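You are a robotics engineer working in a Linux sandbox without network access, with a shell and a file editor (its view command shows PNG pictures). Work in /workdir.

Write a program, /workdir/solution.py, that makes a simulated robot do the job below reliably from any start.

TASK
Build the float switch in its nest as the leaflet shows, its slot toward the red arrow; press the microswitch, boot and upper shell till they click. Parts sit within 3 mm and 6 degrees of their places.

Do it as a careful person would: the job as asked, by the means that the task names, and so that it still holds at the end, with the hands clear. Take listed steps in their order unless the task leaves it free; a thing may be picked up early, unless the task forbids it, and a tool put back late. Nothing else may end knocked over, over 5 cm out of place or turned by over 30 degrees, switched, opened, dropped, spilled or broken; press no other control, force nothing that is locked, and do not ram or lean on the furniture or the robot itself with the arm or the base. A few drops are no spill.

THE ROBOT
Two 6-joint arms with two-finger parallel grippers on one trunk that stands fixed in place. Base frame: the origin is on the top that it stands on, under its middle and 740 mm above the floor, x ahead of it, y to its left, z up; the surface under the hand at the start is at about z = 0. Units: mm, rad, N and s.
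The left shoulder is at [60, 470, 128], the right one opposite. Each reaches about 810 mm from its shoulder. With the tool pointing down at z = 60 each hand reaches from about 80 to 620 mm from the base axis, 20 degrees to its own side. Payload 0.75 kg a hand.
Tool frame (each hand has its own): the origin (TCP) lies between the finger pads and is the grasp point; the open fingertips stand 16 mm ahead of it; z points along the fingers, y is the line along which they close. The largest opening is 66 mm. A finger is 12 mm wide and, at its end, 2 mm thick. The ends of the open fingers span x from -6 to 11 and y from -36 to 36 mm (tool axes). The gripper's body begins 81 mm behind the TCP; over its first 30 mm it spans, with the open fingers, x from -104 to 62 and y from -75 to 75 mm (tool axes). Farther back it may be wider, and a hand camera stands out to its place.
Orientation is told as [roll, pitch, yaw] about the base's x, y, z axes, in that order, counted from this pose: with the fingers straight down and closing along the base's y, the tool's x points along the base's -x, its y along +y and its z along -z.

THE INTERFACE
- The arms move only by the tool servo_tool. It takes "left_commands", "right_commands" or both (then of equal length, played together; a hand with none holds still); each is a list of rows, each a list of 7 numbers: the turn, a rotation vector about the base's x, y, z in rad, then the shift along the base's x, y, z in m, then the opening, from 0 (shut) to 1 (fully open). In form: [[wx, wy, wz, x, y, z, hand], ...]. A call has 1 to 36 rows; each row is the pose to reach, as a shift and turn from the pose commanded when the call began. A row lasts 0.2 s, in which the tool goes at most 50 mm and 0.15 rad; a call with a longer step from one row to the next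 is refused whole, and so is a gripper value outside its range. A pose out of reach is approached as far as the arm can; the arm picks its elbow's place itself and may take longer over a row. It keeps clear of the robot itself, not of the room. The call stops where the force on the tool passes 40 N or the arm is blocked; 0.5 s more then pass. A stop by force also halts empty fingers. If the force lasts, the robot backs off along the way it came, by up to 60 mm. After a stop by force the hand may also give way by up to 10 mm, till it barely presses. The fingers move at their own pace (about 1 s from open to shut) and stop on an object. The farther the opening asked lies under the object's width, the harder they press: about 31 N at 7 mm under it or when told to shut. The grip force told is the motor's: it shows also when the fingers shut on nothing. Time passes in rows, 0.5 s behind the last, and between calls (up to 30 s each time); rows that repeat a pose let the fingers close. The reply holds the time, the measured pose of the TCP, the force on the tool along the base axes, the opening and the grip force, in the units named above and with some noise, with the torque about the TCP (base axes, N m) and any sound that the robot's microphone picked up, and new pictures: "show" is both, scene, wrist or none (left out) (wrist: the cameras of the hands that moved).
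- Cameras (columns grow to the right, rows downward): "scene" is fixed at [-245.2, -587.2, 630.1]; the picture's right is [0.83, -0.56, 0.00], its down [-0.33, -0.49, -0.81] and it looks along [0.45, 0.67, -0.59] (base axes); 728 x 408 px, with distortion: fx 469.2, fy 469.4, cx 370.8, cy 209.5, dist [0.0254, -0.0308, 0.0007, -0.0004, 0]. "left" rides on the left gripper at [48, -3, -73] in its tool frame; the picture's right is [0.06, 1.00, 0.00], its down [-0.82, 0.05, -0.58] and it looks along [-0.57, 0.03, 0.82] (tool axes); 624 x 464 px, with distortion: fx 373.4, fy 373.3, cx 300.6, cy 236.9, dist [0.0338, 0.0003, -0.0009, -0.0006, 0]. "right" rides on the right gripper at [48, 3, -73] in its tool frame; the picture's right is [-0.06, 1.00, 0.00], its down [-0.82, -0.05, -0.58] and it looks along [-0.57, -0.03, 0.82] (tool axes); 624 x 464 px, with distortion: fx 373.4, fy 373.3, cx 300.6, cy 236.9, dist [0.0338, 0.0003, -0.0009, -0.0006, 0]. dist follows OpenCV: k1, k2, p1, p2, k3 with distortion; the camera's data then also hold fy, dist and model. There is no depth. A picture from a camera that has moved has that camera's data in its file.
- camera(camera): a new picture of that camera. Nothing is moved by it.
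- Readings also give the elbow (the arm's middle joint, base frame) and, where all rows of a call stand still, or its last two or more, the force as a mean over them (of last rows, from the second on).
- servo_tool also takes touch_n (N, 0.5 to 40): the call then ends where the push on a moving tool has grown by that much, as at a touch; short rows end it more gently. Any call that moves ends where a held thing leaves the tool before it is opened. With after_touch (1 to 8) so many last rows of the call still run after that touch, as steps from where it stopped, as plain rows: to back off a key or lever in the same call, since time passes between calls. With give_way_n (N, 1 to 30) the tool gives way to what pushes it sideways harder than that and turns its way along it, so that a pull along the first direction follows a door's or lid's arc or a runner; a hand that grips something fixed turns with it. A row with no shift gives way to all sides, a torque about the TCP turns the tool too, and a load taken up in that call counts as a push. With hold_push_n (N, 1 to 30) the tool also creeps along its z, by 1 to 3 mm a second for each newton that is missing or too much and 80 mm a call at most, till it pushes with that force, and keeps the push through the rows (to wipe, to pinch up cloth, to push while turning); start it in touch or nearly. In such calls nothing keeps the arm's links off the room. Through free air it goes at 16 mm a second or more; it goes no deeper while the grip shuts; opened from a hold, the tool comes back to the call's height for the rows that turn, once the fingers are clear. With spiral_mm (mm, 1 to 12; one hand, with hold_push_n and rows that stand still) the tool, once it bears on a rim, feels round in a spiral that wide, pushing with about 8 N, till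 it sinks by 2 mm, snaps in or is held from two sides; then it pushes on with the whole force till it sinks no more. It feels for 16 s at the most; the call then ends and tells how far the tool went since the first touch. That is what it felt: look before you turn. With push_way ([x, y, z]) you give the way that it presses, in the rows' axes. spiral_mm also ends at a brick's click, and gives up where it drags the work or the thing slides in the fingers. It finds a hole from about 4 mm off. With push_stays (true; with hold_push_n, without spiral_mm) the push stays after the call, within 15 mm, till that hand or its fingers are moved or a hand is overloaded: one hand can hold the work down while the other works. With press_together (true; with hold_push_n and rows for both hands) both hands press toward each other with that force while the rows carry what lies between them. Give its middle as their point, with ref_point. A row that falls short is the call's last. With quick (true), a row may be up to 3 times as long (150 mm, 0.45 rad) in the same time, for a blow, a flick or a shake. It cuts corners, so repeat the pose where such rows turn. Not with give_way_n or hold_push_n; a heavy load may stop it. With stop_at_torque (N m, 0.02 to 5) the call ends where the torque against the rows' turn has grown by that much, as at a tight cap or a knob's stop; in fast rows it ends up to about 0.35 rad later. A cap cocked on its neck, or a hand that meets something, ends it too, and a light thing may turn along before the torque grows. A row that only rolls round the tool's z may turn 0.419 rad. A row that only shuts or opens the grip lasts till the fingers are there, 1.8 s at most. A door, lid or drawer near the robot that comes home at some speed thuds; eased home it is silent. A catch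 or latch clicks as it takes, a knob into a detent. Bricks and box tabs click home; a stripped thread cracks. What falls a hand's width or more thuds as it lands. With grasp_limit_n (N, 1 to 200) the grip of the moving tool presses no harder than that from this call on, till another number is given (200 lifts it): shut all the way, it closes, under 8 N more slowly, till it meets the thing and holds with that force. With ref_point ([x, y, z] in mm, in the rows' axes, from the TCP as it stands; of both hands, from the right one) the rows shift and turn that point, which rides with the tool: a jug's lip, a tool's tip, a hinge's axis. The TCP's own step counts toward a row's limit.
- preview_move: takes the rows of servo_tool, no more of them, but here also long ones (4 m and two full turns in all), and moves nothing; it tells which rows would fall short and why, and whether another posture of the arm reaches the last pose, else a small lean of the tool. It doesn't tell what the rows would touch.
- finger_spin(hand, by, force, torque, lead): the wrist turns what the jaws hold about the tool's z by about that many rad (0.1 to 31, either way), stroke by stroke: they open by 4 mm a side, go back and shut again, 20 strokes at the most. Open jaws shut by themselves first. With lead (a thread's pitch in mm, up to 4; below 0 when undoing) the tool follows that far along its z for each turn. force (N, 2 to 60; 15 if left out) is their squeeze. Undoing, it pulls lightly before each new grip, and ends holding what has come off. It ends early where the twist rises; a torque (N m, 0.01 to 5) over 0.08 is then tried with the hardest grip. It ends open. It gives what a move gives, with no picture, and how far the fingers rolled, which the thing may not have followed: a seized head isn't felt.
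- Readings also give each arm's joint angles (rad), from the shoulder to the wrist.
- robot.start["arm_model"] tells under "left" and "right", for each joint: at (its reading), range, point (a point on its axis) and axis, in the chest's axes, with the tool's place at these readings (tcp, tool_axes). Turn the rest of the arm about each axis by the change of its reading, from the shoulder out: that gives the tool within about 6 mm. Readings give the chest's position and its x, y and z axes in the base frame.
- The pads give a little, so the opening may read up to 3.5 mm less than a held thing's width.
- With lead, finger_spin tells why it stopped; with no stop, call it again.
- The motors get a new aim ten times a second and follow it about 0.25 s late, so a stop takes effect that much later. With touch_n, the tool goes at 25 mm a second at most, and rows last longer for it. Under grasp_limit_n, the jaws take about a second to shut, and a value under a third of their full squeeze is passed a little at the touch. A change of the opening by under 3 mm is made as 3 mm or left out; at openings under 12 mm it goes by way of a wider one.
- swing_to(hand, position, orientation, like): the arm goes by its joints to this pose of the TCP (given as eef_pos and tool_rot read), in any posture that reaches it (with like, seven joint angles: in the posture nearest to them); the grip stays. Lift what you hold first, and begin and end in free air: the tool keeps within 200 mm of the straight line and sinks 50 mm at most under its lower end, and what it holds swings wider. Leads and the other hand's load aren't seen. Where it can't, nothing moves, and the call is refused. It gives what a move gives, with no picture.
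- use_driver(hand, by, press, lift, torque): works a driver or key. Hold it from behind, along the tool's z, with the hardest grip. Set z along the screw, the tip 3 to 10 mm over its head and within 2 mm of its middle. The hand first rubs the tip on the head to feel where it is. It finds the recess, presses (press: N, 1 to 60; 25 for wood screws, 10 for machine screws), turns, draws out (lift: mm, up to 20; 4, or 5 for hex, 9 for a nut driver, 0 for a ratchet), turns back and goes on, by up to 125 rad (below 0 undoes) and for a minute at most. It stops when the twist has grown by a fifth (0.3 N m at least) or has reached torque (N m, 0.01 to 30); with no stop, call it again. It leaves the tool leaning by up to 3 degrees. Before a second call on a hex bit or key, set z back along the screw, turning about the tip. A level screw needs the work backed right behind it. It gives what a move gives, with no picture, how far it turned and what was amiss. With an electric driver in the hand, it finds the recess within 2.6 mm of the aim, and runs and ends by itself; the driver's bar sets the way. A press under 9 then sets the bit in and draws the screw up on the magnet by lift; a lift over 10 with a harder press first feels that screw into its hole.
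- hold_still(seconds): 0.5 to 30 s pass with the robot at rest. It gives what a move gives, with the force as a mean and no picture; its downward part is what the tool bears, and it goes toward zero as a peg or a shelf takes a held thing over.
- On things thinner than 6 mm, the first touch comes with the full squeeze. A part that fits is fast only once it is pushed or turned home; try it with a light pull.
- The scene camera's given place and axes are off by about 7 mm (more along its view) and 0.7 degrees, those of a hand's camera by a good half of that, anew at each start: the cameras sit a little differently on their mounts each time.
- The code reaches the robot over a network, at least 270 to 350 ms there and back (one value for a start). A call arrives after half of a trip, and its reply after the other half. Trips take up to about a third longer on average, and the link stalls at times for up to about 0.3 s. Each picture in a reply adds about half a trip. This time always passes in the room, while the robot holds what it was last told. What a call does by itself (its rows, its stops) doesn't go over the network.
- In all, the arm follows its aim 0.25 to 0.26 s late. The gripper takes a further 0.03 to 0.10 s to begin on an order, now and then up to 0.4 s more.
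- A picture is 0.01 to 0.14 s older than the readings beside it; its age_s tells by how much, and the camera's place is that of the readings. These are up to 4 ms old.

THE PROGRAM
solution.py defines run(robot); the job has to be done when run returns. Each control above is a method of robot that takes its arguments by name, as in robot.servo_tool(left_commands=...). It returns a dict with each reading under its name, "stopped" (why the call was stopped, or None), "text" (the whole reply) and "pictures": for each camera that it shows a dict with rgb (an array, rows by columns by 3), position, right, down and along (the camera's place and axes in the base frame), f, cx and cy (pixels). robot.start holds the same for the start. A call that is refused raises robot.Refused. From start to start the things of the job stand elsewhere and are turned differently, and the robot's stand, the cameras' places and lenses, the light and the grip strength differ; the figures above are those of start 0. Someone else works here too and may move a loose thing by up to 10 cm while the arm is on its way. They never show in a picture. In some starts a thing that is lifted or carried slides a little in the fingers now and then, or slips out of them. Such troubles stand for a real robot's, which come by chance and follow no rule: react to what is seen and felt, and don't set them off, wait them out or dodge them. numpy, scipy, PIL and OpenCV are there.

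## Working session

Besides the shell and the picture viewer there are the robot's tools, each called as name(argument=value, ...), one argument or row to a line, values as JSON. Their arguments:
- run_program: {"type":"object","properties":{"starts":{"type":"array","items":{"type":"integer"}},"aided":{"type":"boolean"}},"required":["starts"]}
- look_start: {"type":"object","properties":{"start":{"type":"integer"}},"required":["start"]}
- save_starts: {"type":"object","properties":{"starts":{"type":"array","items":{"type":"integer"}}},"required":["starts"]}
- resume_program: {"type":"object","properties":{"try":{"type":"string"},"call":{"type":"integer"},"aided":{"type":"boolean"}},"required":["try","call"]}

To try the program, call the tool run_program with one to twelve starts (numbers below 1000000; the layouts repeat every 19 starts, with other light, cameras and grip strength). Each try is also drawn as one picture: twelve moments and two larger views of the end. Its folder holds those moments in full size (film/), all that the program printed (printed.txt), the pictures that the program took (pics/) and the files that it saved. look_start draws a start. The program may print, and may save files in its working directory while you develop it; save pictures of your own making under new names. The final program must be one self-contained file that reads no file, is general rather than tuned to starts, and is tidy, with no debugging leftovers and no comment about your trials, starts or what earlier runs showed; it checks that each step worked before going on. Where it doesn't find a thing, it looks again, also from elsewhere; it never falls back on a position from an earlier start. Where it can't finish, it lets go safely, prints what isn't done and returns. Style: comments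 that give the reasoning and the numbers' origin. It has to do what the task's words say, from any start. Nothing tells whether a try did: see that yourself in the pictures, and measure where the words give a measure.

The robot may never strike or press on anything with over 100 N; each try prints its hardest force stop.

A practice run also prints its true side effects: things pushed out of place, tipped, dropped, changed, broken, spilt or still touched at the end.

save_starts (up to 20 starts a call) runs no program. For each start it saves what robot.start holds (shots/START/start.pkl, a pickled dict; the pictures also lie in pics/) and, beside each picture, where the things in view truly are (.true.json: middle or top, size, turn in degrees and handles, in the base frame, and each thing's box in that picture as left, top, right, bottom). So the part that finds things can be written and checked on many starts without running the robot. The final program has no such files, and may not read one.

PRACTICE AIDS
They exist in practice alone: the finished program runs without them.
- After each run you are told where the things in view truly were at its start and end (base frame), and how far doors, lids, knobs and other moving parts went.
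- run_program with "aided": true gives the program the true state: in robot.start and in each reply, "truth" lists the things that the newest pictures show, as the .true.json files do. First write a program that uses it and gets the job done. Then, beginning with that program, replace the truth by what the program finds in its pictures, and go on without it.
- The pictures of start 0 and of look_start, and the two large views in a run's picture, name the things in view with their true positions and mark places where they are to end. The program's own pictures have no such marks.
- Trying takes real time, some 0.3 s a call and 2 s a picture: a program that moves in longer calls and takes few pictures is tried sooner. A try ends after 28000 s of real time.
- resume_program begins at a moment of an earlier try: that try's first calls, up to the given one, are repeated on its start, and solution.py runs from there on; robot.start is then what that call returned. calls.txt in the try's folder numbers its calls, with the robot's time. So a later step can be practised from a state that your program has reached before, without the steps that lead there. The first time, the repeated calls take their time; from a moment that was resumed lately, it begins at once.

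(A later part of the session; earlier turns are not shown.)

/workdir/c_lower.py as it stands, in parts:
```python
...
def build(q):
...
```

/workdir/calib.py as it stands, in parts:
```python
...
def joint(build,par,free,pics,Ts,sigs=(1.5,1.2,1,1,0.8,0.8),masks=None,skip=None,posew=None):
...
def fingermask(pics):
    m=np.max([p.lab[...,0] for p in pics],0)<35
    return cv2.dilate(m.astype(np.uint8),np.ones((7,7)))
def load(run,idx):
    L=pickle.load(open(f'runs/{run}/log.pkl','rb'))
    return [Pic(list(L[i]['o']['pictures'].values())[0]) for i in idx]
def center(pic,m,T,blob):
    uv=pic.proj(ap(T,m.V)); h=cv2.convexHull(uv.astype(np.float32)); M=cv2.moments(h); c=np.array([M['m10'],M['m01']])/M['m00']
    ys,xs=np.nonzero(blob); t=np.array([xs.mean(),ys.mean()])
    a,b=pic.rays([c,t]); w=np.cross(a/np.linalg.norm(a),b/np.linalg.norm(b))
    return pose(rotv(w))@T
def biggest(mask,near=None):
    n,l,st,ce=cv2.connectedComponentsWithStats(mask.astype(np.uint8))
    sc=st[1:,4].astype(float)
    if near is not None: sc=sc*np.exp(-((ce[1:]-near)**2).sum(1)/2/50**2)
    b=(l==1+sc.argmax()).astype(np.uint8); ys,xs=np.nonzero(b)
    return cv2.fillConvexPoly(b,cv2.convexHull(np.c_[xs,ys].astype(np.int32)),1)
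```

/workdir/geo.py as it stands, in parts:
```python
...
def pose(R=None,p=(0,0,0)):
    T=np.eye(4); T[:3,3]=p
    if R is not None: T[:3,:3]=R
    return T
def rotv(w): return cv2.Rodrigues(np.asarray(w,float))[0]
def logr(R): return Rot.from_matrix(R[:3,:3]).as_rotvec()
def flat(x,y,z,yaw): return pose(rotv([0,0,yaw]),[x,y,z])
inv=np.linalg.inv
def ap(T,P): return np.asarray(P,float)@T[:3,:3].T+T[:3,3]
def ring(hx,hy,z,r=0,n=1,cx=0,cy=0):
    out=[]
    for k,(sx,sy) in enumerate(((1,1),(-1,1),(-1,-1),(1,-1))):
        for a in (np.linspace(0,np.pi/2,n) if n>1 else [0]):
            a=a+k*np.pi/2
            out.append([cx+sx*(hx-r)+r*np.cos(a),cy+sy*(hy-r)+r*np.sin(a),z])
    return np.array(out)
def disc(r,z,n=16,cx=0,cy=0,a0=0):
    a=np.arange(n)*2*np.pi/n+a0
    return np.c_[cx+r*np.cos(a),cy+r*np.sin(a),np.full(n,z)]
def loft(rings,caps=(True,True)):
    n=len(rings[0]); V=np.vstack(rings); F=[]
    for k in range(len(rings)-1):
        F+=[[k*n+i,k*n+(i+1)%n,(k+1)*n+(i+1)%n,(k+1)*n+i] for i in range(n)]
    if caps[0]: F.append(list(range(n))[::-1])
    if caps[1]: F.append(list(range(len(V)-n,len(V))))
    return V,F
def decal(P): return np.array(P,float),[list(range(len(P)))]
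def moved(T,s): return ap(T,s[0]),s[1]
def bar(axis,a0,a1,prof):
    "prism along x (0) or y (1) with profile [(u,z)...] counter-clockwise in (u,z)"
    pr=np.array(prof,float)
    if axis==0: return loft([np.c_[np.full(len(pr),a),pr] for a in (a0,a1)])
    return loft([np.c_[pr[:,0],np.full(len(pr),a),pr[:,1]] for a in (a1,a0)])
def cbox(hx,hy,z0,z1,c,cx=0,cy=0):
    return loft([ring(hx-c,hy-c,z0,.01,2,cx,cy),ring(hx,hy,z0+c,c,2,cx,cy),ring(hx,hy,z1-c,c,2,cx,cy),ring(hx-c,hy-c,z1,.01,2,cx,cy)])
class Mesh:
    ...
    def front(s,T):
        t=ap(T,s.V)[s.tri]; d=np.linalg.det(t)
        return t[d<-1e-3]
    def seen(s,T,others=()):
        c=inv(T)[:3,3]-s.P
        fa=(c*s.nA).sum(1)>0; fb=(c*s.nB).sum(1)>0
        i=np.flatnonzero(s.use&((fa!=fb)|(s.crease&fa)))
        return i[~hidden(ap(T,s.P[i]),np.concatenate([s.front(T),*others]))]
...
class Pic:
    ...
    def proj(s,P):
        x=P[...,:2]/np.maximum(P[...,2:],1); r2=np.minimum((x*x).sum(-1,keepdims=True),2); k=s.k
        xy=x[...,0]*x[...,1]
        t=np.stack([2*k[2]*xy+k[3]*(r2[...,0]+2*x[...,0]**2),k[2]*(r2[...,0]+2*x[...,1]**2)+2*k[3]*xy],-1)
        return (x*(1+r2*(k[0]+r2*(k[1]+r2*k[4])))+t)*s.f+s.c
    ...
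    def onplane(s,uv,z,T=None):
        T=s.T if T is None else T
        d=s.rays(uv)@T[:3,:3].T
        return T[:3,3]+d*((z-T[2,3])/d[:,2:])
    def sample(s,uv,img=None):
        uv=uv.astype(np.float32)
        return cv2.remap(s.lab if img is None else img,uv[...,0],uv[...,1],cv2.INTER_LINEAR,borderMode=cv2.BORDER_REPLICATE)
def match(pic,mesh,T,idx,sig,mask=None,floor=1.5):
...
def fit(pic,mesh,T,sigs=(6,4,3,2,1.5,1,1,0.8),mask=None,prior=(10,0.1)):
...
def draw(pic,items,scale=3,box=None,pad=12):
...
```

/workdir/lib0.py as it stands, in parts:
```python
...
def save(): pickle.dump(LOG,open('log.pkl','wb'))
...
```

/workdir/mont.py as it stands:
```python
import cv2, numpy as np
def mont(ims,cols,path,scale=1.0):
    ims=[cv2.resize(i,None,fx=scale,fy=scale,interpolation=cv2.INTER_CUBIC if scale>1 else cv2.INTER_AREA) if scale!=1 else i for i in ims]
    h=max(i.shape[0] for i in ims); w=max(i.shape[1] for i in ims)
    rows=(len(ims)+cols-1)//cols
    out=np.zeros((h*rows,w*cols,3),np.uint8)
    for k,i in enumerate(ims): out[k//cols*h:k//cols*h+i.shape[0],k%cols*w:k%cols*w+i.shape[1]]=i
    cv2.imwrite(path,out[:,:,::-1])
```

View /workdir/tmp/a.png

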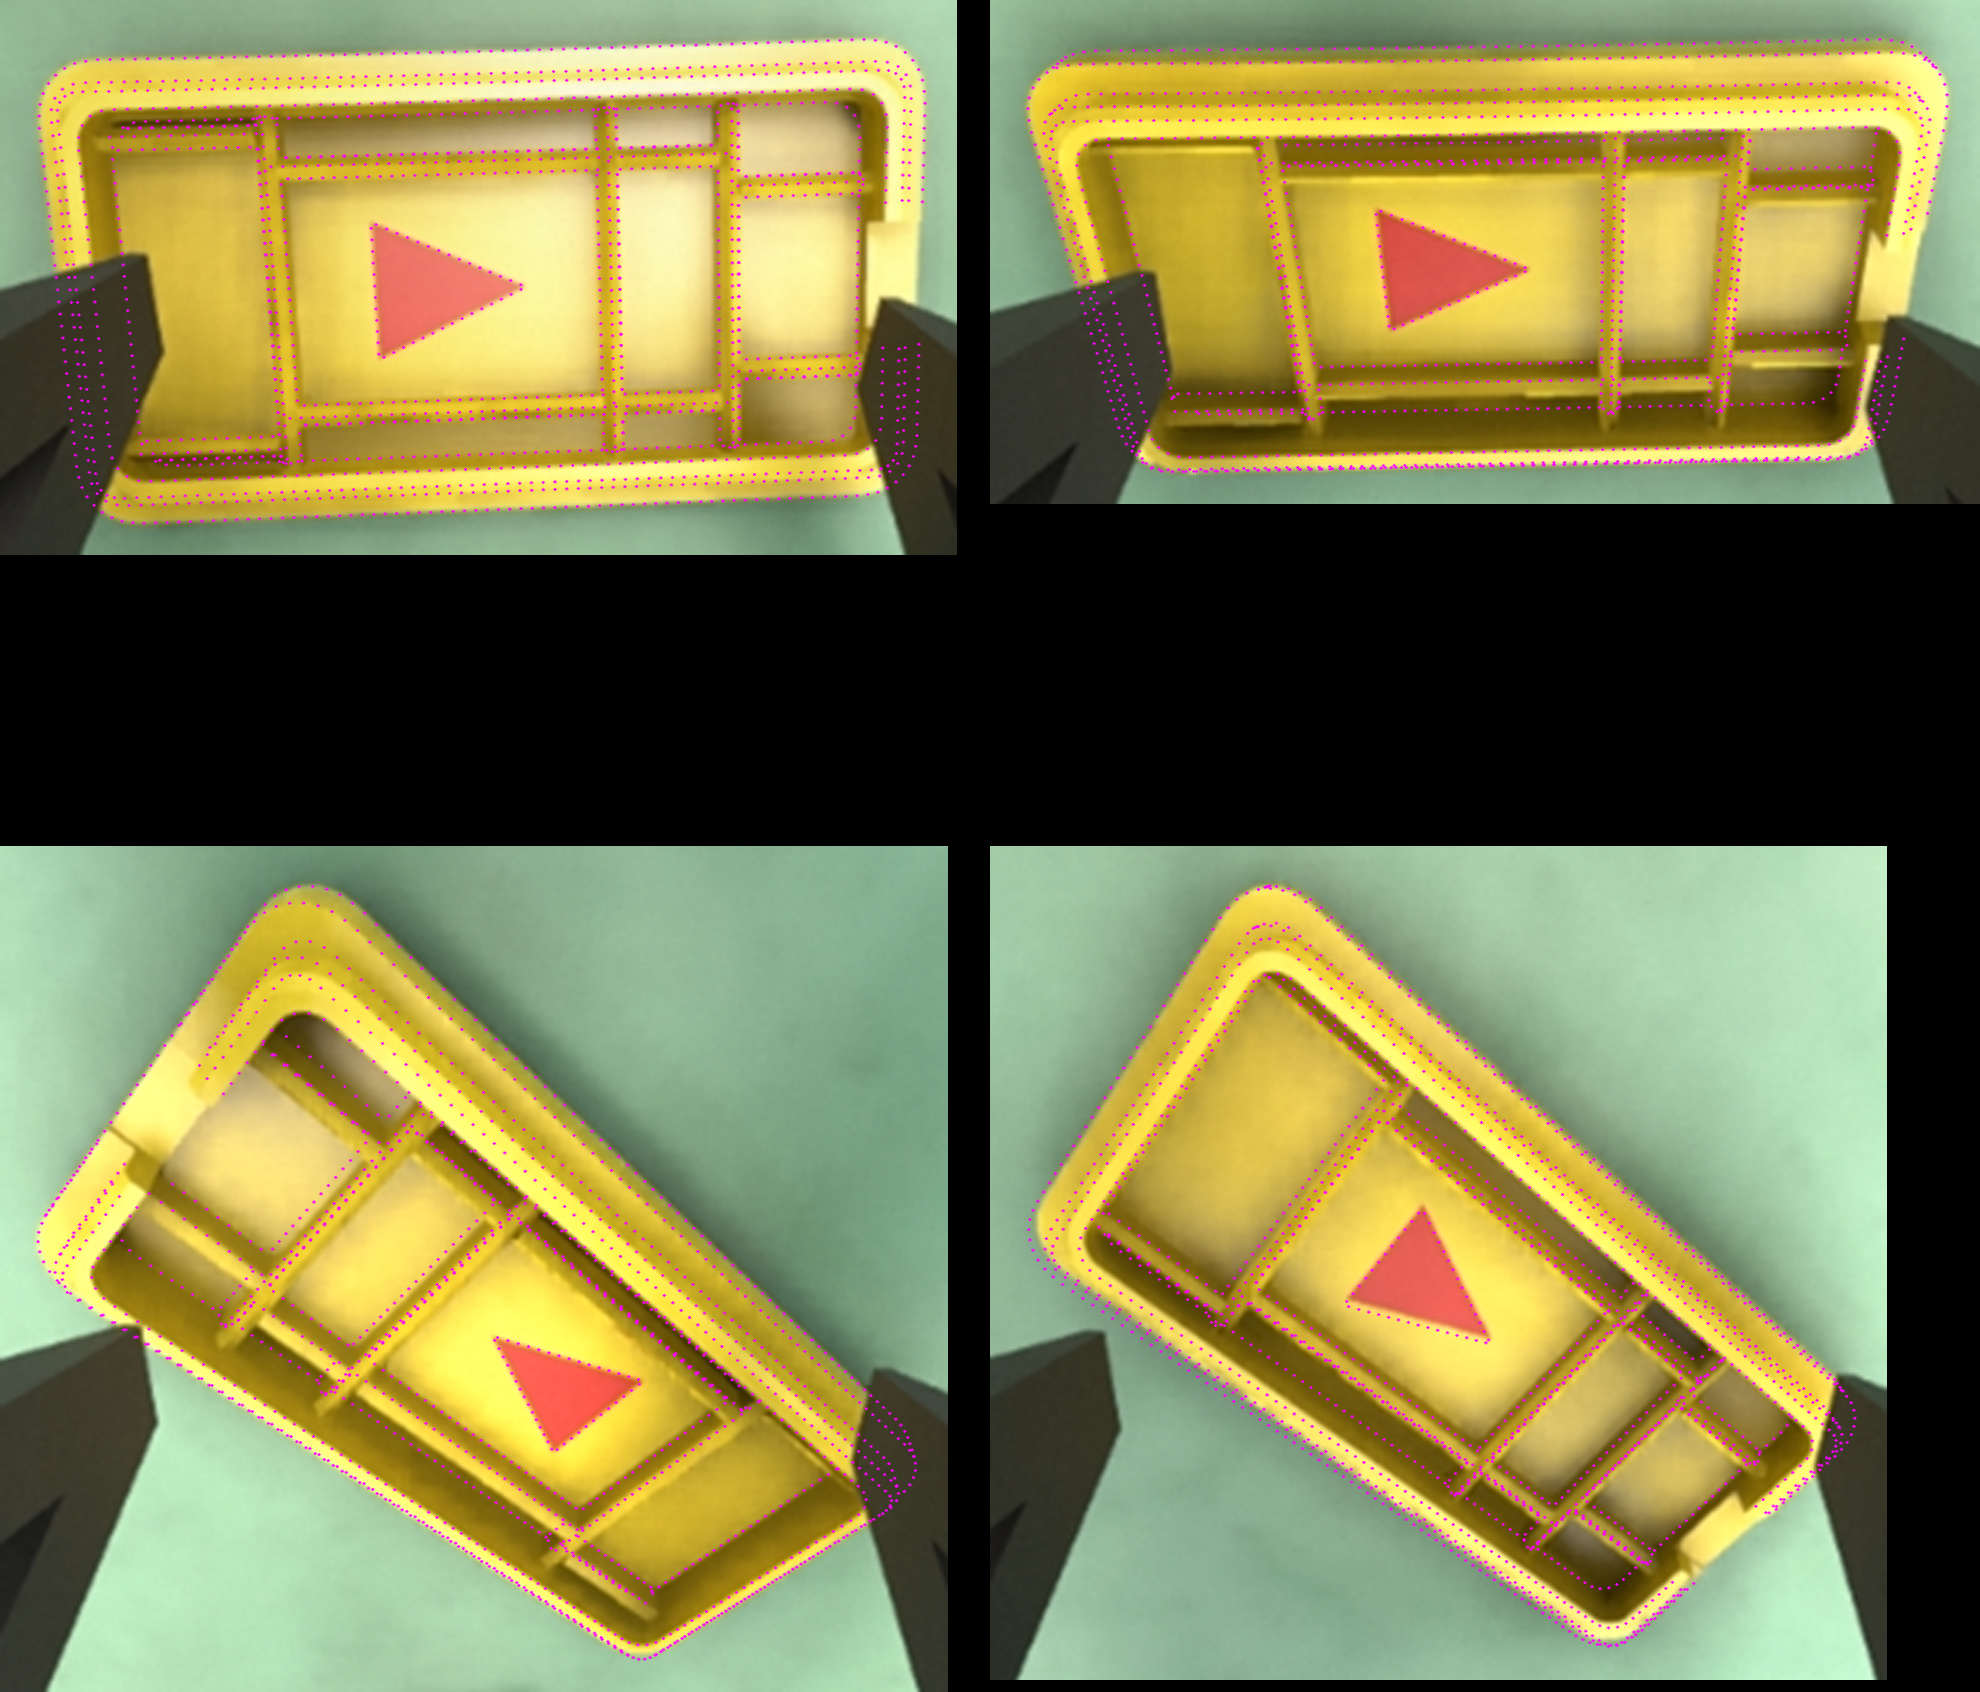

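```bash
cd /workdir; cat >> calib.py <<'EOF'
import copy
def outline_only(m,pic,T,keep=None):
    "copy of mesh using only samples on the projected outline"
    idx=m.seen(T); uv=pic.proj(ap(T,m.P[idx])); im=np.zeros((pic.h,pic.w),np.uint8)
    for t in pic.proj(m.front(T)): cv2.fillConvexPoly(im,np.round(t*16).astype(np.int32),1,cv2.LINE_8,4)
    d=cv2.distanceTransform(im,cv2.DIST_L2,3); o=pic.sample(uv[:,None],d)[:,0]<1.8
    m2=copy.copy(m); m2.use=np.zeros_like(m.use); m2.use[idx[o]]=True
    if keep is not None: m2.use|=keep
    return m2
def chroma(pic):
    p=copy.copy(pic); p.lab=pic.lab*np.float32([0.0,1.5,1]); return p
def score(m,pics,Ts,fm):
    s=0
    for p,T in zip(pics,Ts):
        uv,n,off,w=match(p,m,T,m.seen(T),1,fm); s+=(w*np.exp(-off**2/2/.5)).sum()
    return s
EOF
cat > c_lower2.py <<'EOF'
from c_lower import *
pics=load('003_start0',range(2,11)); fm=np.load('tmp/fm_left.npy')
skip=lambda P:(P[:,0]>47)&(abs(P[:,1])<8)&(P[:,2]>5)
par,Ts0=pickle.load(open('tmp/lower.pkl','rb')); best=None
for fz,rs,rz,sz,lz in ((3,8,10,9,13.5),(3,7,9,10,13),(3,9,11,9,12),(3,8,10,8,12)):
    par.update(fz=fz,rs=rs,rz=rz,rw=1,sz=sz,lz=lz,bz=2,bi=2,x1=-28.4,x2=15.25,x3=31.1,y1=20.2,y2=16.15,y3=12.05)
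    m=Mesh(build(par),skip=skip); Ts=[]
    for p,T in zip(pics,Ts0):
        T,s=fit(chroma(p),outline_only(m,p,T,m.solid==m.solid.max()),T,sigs=(4,2,1.5,1),mask=fm)
        T,s=fit(p,m,T,sigs=(1,1,.8),mask=fm); Ts.append(T)
    free=[k for k in par if k not in('tz',)]
    q,Ts=joint(build,par,free,pics,Ts,sigs=(1.5,1.2,1,1,.8,.8,.7,.7),masks=[fm]*9,skip=skip)
    m=Mesh(build(q),skip=skip); s=score(m,pics,Ts,fm); print(s)
    if best is None or s>best[0]: best=(s,q,Ts,m)
s,q,Ts,m=best
for p,T in zip(pics,Ts):
    W=p.T@T; print(W[:3,3].round(1),np.degrees(Rot.from_matrix(W[:3,:3]).as_euler('xyz')).round(1))
mont([draw(pics[i],[(m,Ts[i])],3.3) for i in (6,8)],2,'tmp/a.png')
pickle.dump((q,Ts),open('tmp/lower2.pkl','wb'))
EOF
python3 c_lower2.py
```

```text
r=7.07(0.08) ri=3.84(0.13) bi=2.00(1.00) bz=3.34(0.11) sz=9.00(0.06) lo=3.41(0.02) lz=13.82(0.05) lt=4.65(0.02) li=6.67(0.02) fz=4.03(0.05) rw=1.32(0.01) rs=7.64(0.11) rz=10.74(0.05) x1=-27.77(0.03) x2=14.78(0.03) x3=30.20(0.03) y1=19.82(0.03) y2=15.81(0.02) y3=11.81(0.03) t0=-15.97(0.05) t1=3.99(0.15) tw=8.95(0.07)  rms 0.29
9596.42418985884
r=6.89(0.11) ri=3.72(0.14) bi=2.00(1.00) bz=1.17(0.11) sz=9.85(0.08) lo=3.42(0.03) lz=14.42(0.06) lt=4.55(1.00) li=6.52(0.02) fz=4.14(0.06) rw=1.32(0.02) rs=8.01(0.11) rz=10.82(0.06) x1=-27.90(0.04) x2=14.78(0.03) x3=30.25(0.03) y1=19.94(0.03) y2=15.90(0.02) y3=11.87(0.03) t0=-16.07(0.05) t1=3.93(0.17) tw=8.98(0.08)  rms 0.32
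8118.358129583107
r=7.10(0.08) ri=3.84(0.12) bi=2.00(1.00) bz=3.48(0.11) sz=8.88(0.05) lo=3.73(0.03) lz=5.29(0.57) lt=4.65(0.02) li=6.69(0.02) fz=4.12(0.05) rw=1.33(0.01) rs=8.91(0.04) rz=10.82(0.05) x1=-27.70(0.03) x2=14.74(0.03) x3=30.20(0.02) y1=19.75(0.02) y2=15.71(0.01) y3=11.72(0.02) t0=-15.93(0.05) t1=4.02(0.14) tw=8.93(0.07)  rms 0.28
10796.367248896431
r=7.08(0.08) ri=3.84(0.12) bi=2.00(1.00) bz=3.42(0.11) sz=8.97(0.05) lo=3.40(0.02) lz=13.79(0.05) lt=4.64(0.02) li=6.67(0.02) fz=4.13(0.05) rw=1.33(0.01) rs=8.91(0.04) rz=10.82(0.05) x1=-27.71(0.03) x2=14.74(0.02) x3=30.20(0.02) y1=19.76(0.02) y2=15.72(0.01) y3=11.73(0.02) t0=-15.94(0.05) t1=4.01(0.14) tw=8.94(0.07)  rms 0.27
11536.721003085057
[299.1 292.8  -5.1] [ -1.3   0.4 151.8]
[298.5 291.9  -5.3] [ -1.3   0.4 151.9]
[300.8 300.   -4.6] [ -0.3  -1.2 152.2]
[301.4 300.2  -2.2] [1.000e-01 6.000e-01 1.522e+02]
[299.5 291.4  -1.9] [  0.3   0.3 152.2]
[290.9 292.8  -1.7] [  0.    0.3 152.2]
[295.5 290.   -0.5] [ 6.000e-01 -1.000e-01  1.522e+02]
[302.2 294.   -2. ] [  0.2   0.7 152.1]
[297.3 302.4  -2.9] [  0.    0.4 152.2]
```

View /workdir/tmp/a.png

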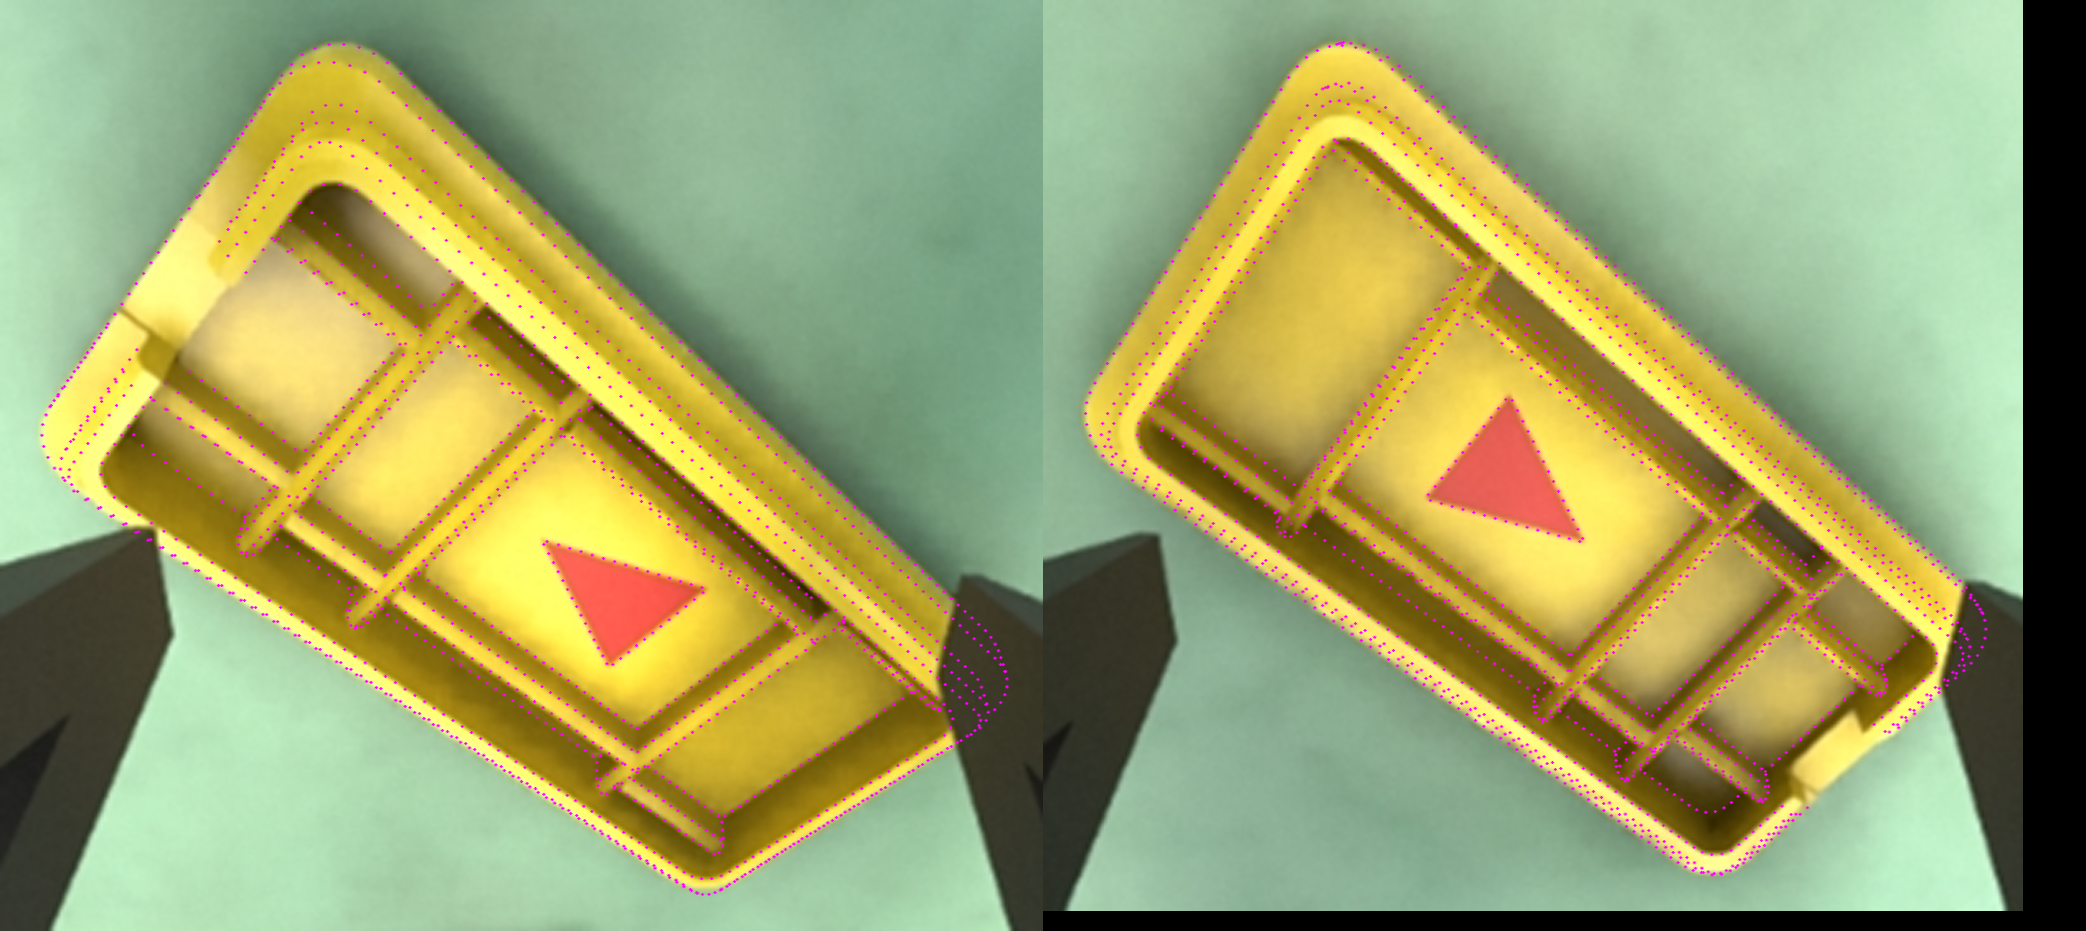

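```bash
cd /workdir; python3 -c "
from calib import *
p=load('003_start0',(17,18,21,20))
for uv in ([141,47],[432,45],[160,243],[415,146],[159,67],[416,63],[173,229],[155,151],[180,130],[182,172]):
    print(uv,p[0].onplane([uv],8).round(1))
mont([p[1].rgb[0:130,70:250],p[1].rgb[0:130,340:520],p[2].rgb[10:140,60:240],p[2].rgb[10:140,330:510],p[3].rgb[10:140,90:270],p[3].rgb[10:140,250:430]],2,'tmp/a.png',4)
"
```

```text
[141, 47] [[194.9 -69.4   8. ]]
[432, 45] [[184.3  93.    8. ]]
[160, 243] [[305.3 -62.4   8. ]]
[415, 146] [[239.9  89.6   8. ]]
[159, 67] [[204.5 -60.1   8. ]]
[416, 63] [[194.1  85.    8. ]]
[173, 229] [[296.3 -54.4   8. ]]
[155, 151] [[250.4 -63.8   8. ]]
[180, 130] [[237.7 -49.3   8. ]]
[182, 172] [[261.7 -48.5   8. ]]
```

View /workdir/tmp/a.png

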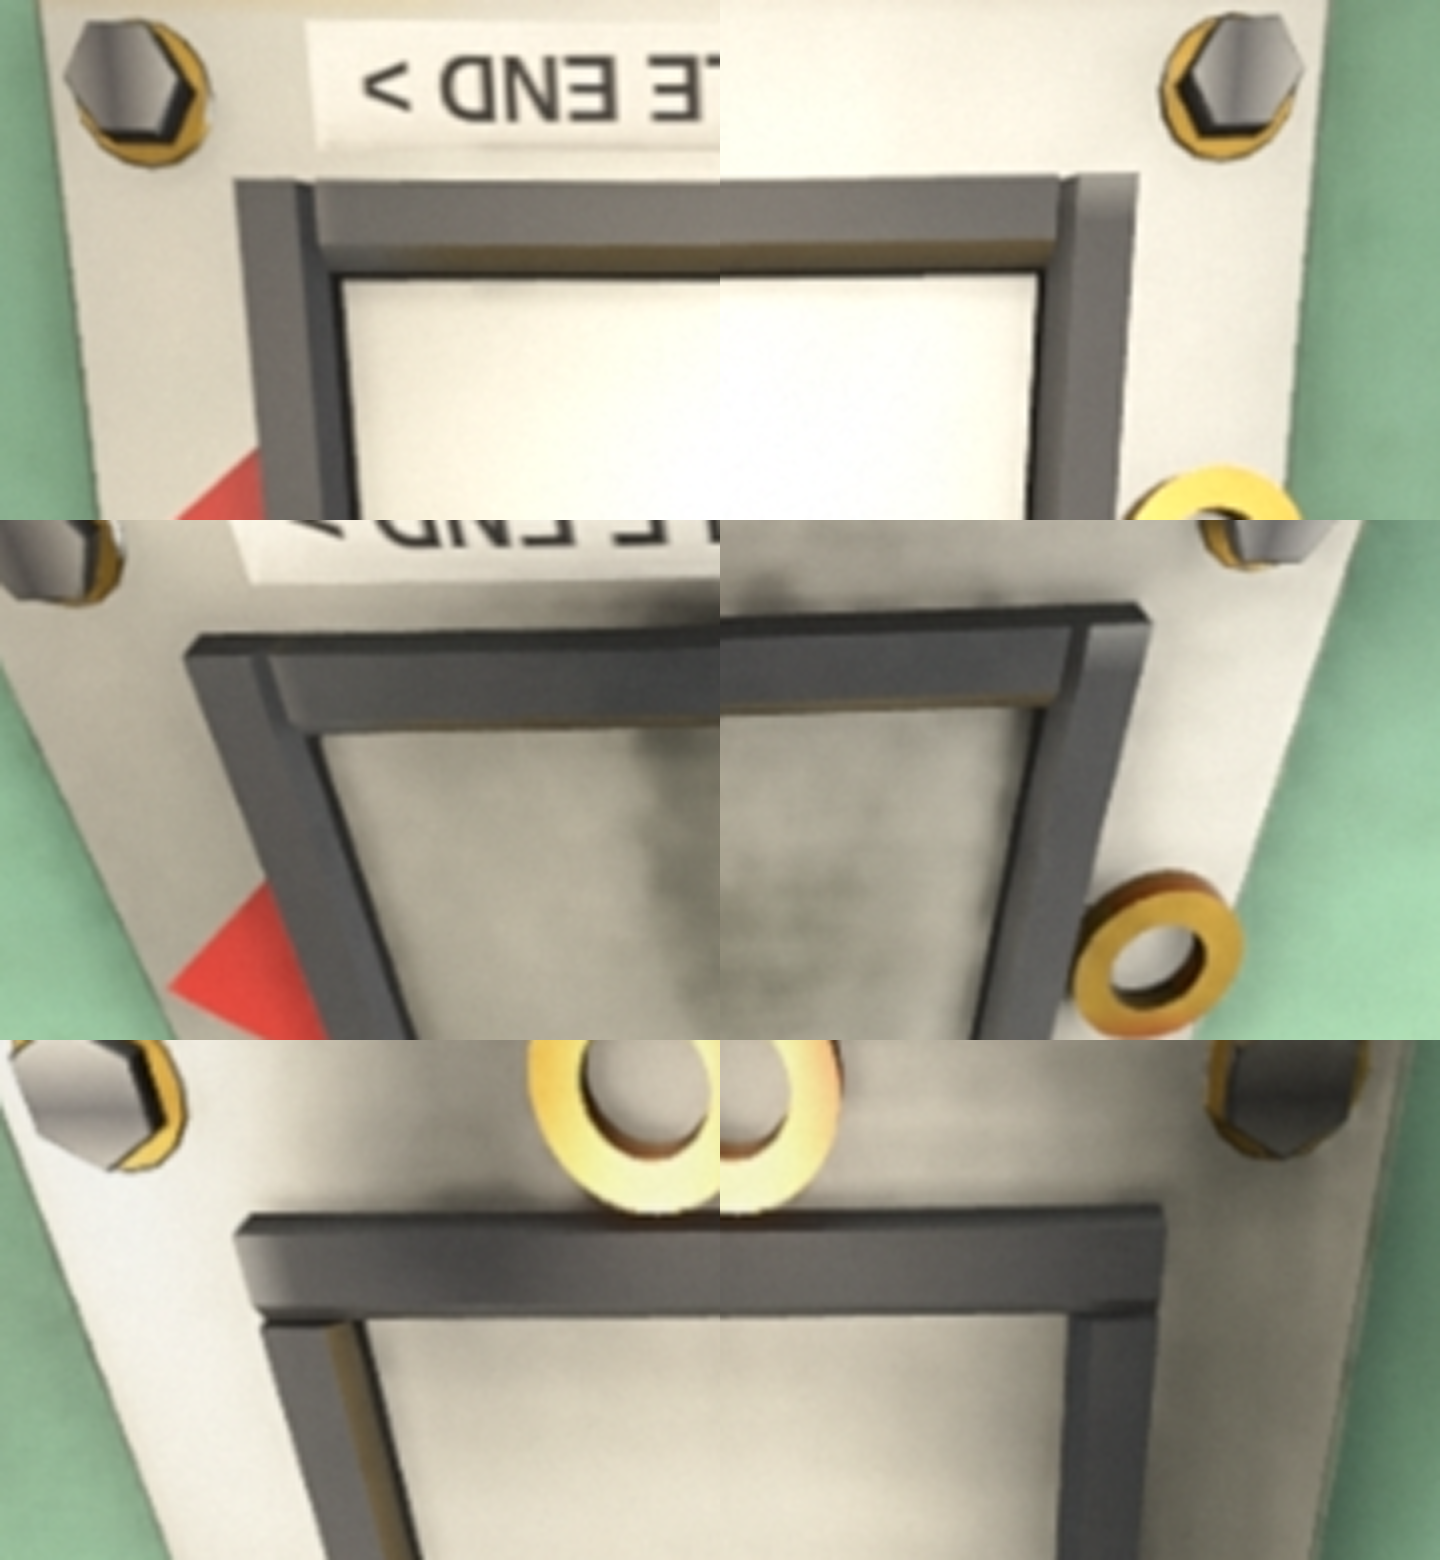

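```bash
cd /workdir; cat > c_nest.py <<'EOF'
from calib import *
def build(q):
    s=[loft([ring(q['px'],q['py'],-8,q['pc'],2),ring(q['px'],q['py'],-q['pc'],q['pc'],2),ring(q['px']-q['pc'],q['py']-q['pc'],0,.01,2)])]
    R=lambda d,z:ring(q['ix']+d,q['iy']+d,z)
    s.append(loft([R(q['w'],0),R(q['w'],q['h']),R(q['c'],q['h']),R(0,q['h']-q['cz']),R(0,0)],(False,False)))
    s.append(decal([[q['t1'],0,.05],[q['t0'],q['tw'],.05],[q['t0'],-q['tw'],.05]]))
    s.append(loft([disc(q['ro'],0,20,q['rx']),disc(q['ro'],q['rh'],20,q['rx']),disc(q['ri'],q['rh'],20,q['rx']),disc(q['ri'],0,20,q['rx'])],(False,False)))
    for sx in (1,-1):
        for sy in (1,-1):
            s.append(loft([disc(q['wr'],z,16,sx*q['bx'],sy*q['by']) for z in (0,q['wh'])]))
            s.append(loft([disc(q['hr'],z,6,sx*q['bx'],sy*q['by']) for z in (q['wh'],q['hh'])]))
    return s
par=dict(px=80,py=55,pc=0.6,ix=55.6,iy=29.6,w=8,h=5,c=2.5,cz=2.5,t1=78,t0=63,tw=12,ro=9,ri=5,rh=4,rx=-72,wr=7,wh=1,hr=6,hh=5,bx=71,by=46)
if __name__=='__main__':
    pics=load('003_start0',(17,18,19,20,21)); fm=np.load('tmp/fm_left.npy')
    m=Mesh(build(par)); Ts=[]
    for p in pics:
        best=None
        for dx in (-8,0,8):
          for dy in (-8,0,8):
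            T=inv(p.T)@flat(245+dx,15+dy,8,np.radians(-86.3))
            T,s=fit(p,m,T,mask=fm,sigs=(10,8,6,4,3,2,1.5,1))
            if best is None or s>best[0]: best=(s,T)
        Ts.append(best[1]); print(round(best[0],2),end=' ')
    free=[k for k in par if k not in('px',)]
    for _ in range(2): par,Ts=joint(build,par,free,pics,Ts,masks=[fm]*9)
    m=Mesh(build(par))
    for p,T in zip(pics,Ts):
        W=p.T@T; print(W[:3,3].round(1),np.degrees(Rot.from_matrix(W[:3,:3]).as_euler('xyz')).round(1))
    mont([draw(pics[i],[(m,Ts[i])],2) for i in (1,4)],2,'tmp/a.png')
    pickle.dump((par,Ts),open('tmp/nest.pkl','wb'))
EOF
python3 c_nest.py
cat > c_small.py <<'EOF'
from calib import *
def cage(q):
    c=q['c']
    s=[loft([ring(19.5-c,14-c,0,.01,2),ring(19.5,14,c,c,2),ring(19.5,14,q['sz'],c,2),ring(19.5-q['ew'],14-q['sw'],q['sz'],.01,2),ring(19.5-q['ew'],14-q['sw'],q['fz'],.01,2)])]
    for sg in (1,-1):
        pr=[(19.5-q['ew'],q['sz']),(19.5,q['sz']),(19.5,22),(19.5-q['et'],22),(19.5-q['ew'],q['ez'])]
        pr=[(sg*u,z) for u,z in pr][::sg]
        s.append(bar(1,-14,14,pr))
    return s
def weight(q): return [cbox(q['hx'],18,0,q['h'],q['c'])]
def boot(q):
    X=pose(rotv([0,np.pi/2,0]),[0,0,q['az']])
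    pr=[(q['r1'],q['hx']),(q['r1'],q['a1']),(q['r1'],q['a2']),(q['r3'],q['a3']),(q['r4'],q['a3']),(q['r4'],q['a4'])]
    return [cbox(q['hx'],10,0,q['h'],q['c']),moved(X,loft([disc(r,a,16) for r,a in pr]))]
def switch(q):
    s=[cbox(6,14,0,q['h'],q['c'])]
    for y in (-q['ty'],0,q['ty']): s.append(loft([ring(0.4,q['tw'],z,cx=q['tx'],cy=y) for z in (q['h'],q['th'])]))
    return s
def upper(q):
    R=lambda d,z:ring(55-d,29-d,z,max(q['r']-d,1),5)
    a=np.linspace(0,np.pi/2,5); f=q['f']
    s=[loft([R(0,0)]+[R(f*(1-np.cos(t)),31-f+f*np.sin(t)) for t in a])]
    z=31.05
    s.append(decal(ring(q['lx'],q['ly'],z,q['lr'],5,q['lc'])))
    s.append(decal([[q['t1'],0,z],[q['t0'],q['tw'],z],[q['t0'],-q['tw'],z]]))
    return s
import sys
fl=np.load('tmp/fm_left.npy'); fr=fingermask(load('003_start0',range(26,40))); np.save('tmp/fm_right.npy',fr)
lie=pose(rotv([0,0,np.radians(-163)])@rotv([0,np.pi/2,0]),[116,-96,6])@pose(None,[0,0,-10])
jobs=dict(cage=(cage,dict(c=0.8,sz=17,ew=3,sw=2.5,fz=2,et=1.5,ez=20),(12,13,14,15),flat(314,195,0,np.radians(143)),fl),
 weight=(weight,dict(hx=9,h=24,c=1),(22,23),flat(144,75,0,np.radians(-133)),fl),
 boot=(boot,dict(hx=8,h=22,c=1,az=13,r1=6,a1=15,a2=18,r3=4,a3=27,r4=3,a4=33),(26,27,28),flat(152,-3,0,np.radians(-58))@pose(None,[-10,0,0]),fr),
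 switch=(switch,dict(h=20,c=1,ty=9,tw=2.5,tx=-2,th=26),(30,31,34,35),lie,fr),
 upper=(upper,dict(r=7,f=5,lx=28,ly=15,lr=5,lc=-8,t1=43,t0=28,tw=8),(37,38,39),flat(128,-251,0,np.radians(-153)),fr))
out=[]
for name,(b,par,idx,W,fm) in jobs.items():
    pics=load('003_start0',idx); m=Mesh(b(par),1.0); Ts=[]
    for p in pics:
        T=inv(p.T)@W; L=p.lab; ng=~((L[...,1]<-0.0-0.12*L[...,0]-2)&(L[...,2]<30)&(L[...,2]>-3))&(fm==0)
        if name=='weight': ng|=(L[...,0]<36)&(fm==0)
        ng=cv2.morphologyEx(ng.astype(np.uint8),cv2.MORPH_OPEN,np.ones((3,3)))
        T=center(p,m,T,biggest(ng,p.proj(ap(T,m.V.mean(0)))))
        T,s=fit(p,outline_only(m,p,T),T,sigs=(6,4,3,2,1.5),mask=fm,prior=(10,.02))
        T,s=fit(p,m,T,mask=fm,sigs=(2,1.5,1),prior=(10,.02)); Ts.append(T); print(round(s,2),end=' ')
    print(name)
    par,Ts=joint(b,par,list(par),pics,Ts,masks=[fm]*9,sigs=(4,3,2,2,1.5,1.5,1,1,.8))
    m=Mesh(b(par),1.0)
    for p,T in zip(pics,Ts):
        D=inv(W)@p.T@T; print('   ',D[:3,3].round(1),np.degrees(logr(D)).round(1))
    out+=[draw(pics[i],[(m,Ts[i])],1.6 if name=='upper' else 3) for i in (0,len(pics)-2 if len(pics)>2 else 1)]
mont(out,4,'tmp/b.png')
EOF
python3 c_small.py
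```

```text
0.54 0.33 0.4 0.41 0.34 py=53.82(0.08) pc=-1.04(0.23) ix=54.17(0.16) iy=28.76(0.09) w=7.84(0.03) h=5.37(0.07) c=1.99(0.03) cz=1.87(0.07) t1=79.91(0.29) t0=63.76(0.79) tw=13.11(0.65) ro=9.32(0.05) ri=5.25(0.06) rh=4.35(0.13) rx=-72.36(0.22) wr=6.33(0.04) wh=1.58(0.13) hr=5.57(0.05) hh=4.97(0.13) bx=71.23(0.21) by=45.47(0.14)  rms 0.34
py=54.12(0.03) pc=0.01(0.04) ix=53.32(0.03) iy=28.38(0.02) w=7.72(0.02) h=5.28(0.06) c=1.91(0.03) cz=1.80(0.07) t1=78.68(0.17) t0=62.54(0.78) tw=13.10(0.63) ro=9.20(0.03) ri=5.21(0.04) rh=4.41(0.12) rx=-71.45(0.06) wr=6.71(0.03) wh=0.46(0.10) hr=5.42(0.03) hh=4.51(0.10) bx=71.00(0.05) by=45.05(0.04)  rms 0.27
[245.2  14.8  12.6] [  0.1   1.1 -86.1]
[245.1  14.2  10. ] [  0.2   1.1 -86.1]
[243.1  12.7   3.3] [  9.   -0.9 -86.3]
[239.5  14.9  13.4] [ -0.5  -0.3 -86. ]
[242.4  13.7  13.1] [ -0.1  -1.4 -86.2]
0.45 0.47 0.51 0.55 cage
c=0.04(0.07) sz=16.73(0.10) ew=3.55(0.04) sw=2.10(0.03) fz=3.82(0.25) et=2.21(0.04) ez=20.03(0.15)  rms 0.34
    [-6.2  4.1 -4.9] [-2.7  0.6  4. ]
    [-7.5  4.7 -2. ] [0.2 0.6 4.4]
    [-8.7 -0.2 -1.1] [0.7 1.7 4.1]
    [ 1.2  7.6 -1.6] [0.5 0.4 4.3]
0.65 0.66 weight
hx=8.80(0.06) h=24.77(0.52) c=-0.00(0.05)  rms 0.32
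    [  8.2   7.2 -15.8] [ 1.3 -7.   4. ]
    [10.2  5.6 -4.3] [ 1.6 -3.7  5. ]
0.88 0.58 0.56 boot
hx=8.03(0.06) h=24.49(0.65) c=-0.03(0.08) az=13.01(0.50) r1=6.11(0.07) a1=15.00(1.00) a2=17.83(0.65) r3=4.28(0.12) a3=28.64(0.23) r4=2.94(0.08) a4=34.78(0.27)  rms 0.26
    [ 2.1  2.2 -2.7] [-1.7  3.3 -2.2]
    [ 4.4  5.3 -4.7] [ 1.   1.3 -2.8]
    [ 4.1  5.7 -4.9] [ 0.9  1.5 -2.8]
0.9 0.62 0.75 0.77 switch
h=19.68(0.08) c=0.01(0.04) ty=9.20(0.07) tw=2.52(0.05) tx=-2.25(0.19) th=24.68(0.11)  rms 0.31
    [-0.2  2.3 -1.4] [ 6.4 -2.9 -4.5]
    [-0.1  4.7 -2.8] [ 6.6  7.1 -0.5]
    [ -1.4 -13.    7.4] [ 5.6 -5.7 -0.7]
    [-4.8 -6.  13.4] [ 6.6  0.8 -0.8]
0.69 0.73 0.72 upper
r=7.52(0.16) f=6.87(0.20) lx=31.02(0.07) ly=15.05(0.06) lr=6.11(0.21) lc=-6.01(0.10) t1=44.13(0.21) t0=30.95(0.11) tw=9.15(0.15)  rms 0.14
    [  0.2 -13.1   1.6] [-2.1 -1.9 -2.2]
    [-1.1 -4.4 -0.7] [-1.7 -2.3 -2.2]
    [-2.9 -4.  -0.5] [-1.7 -2.2 -2.3]
```

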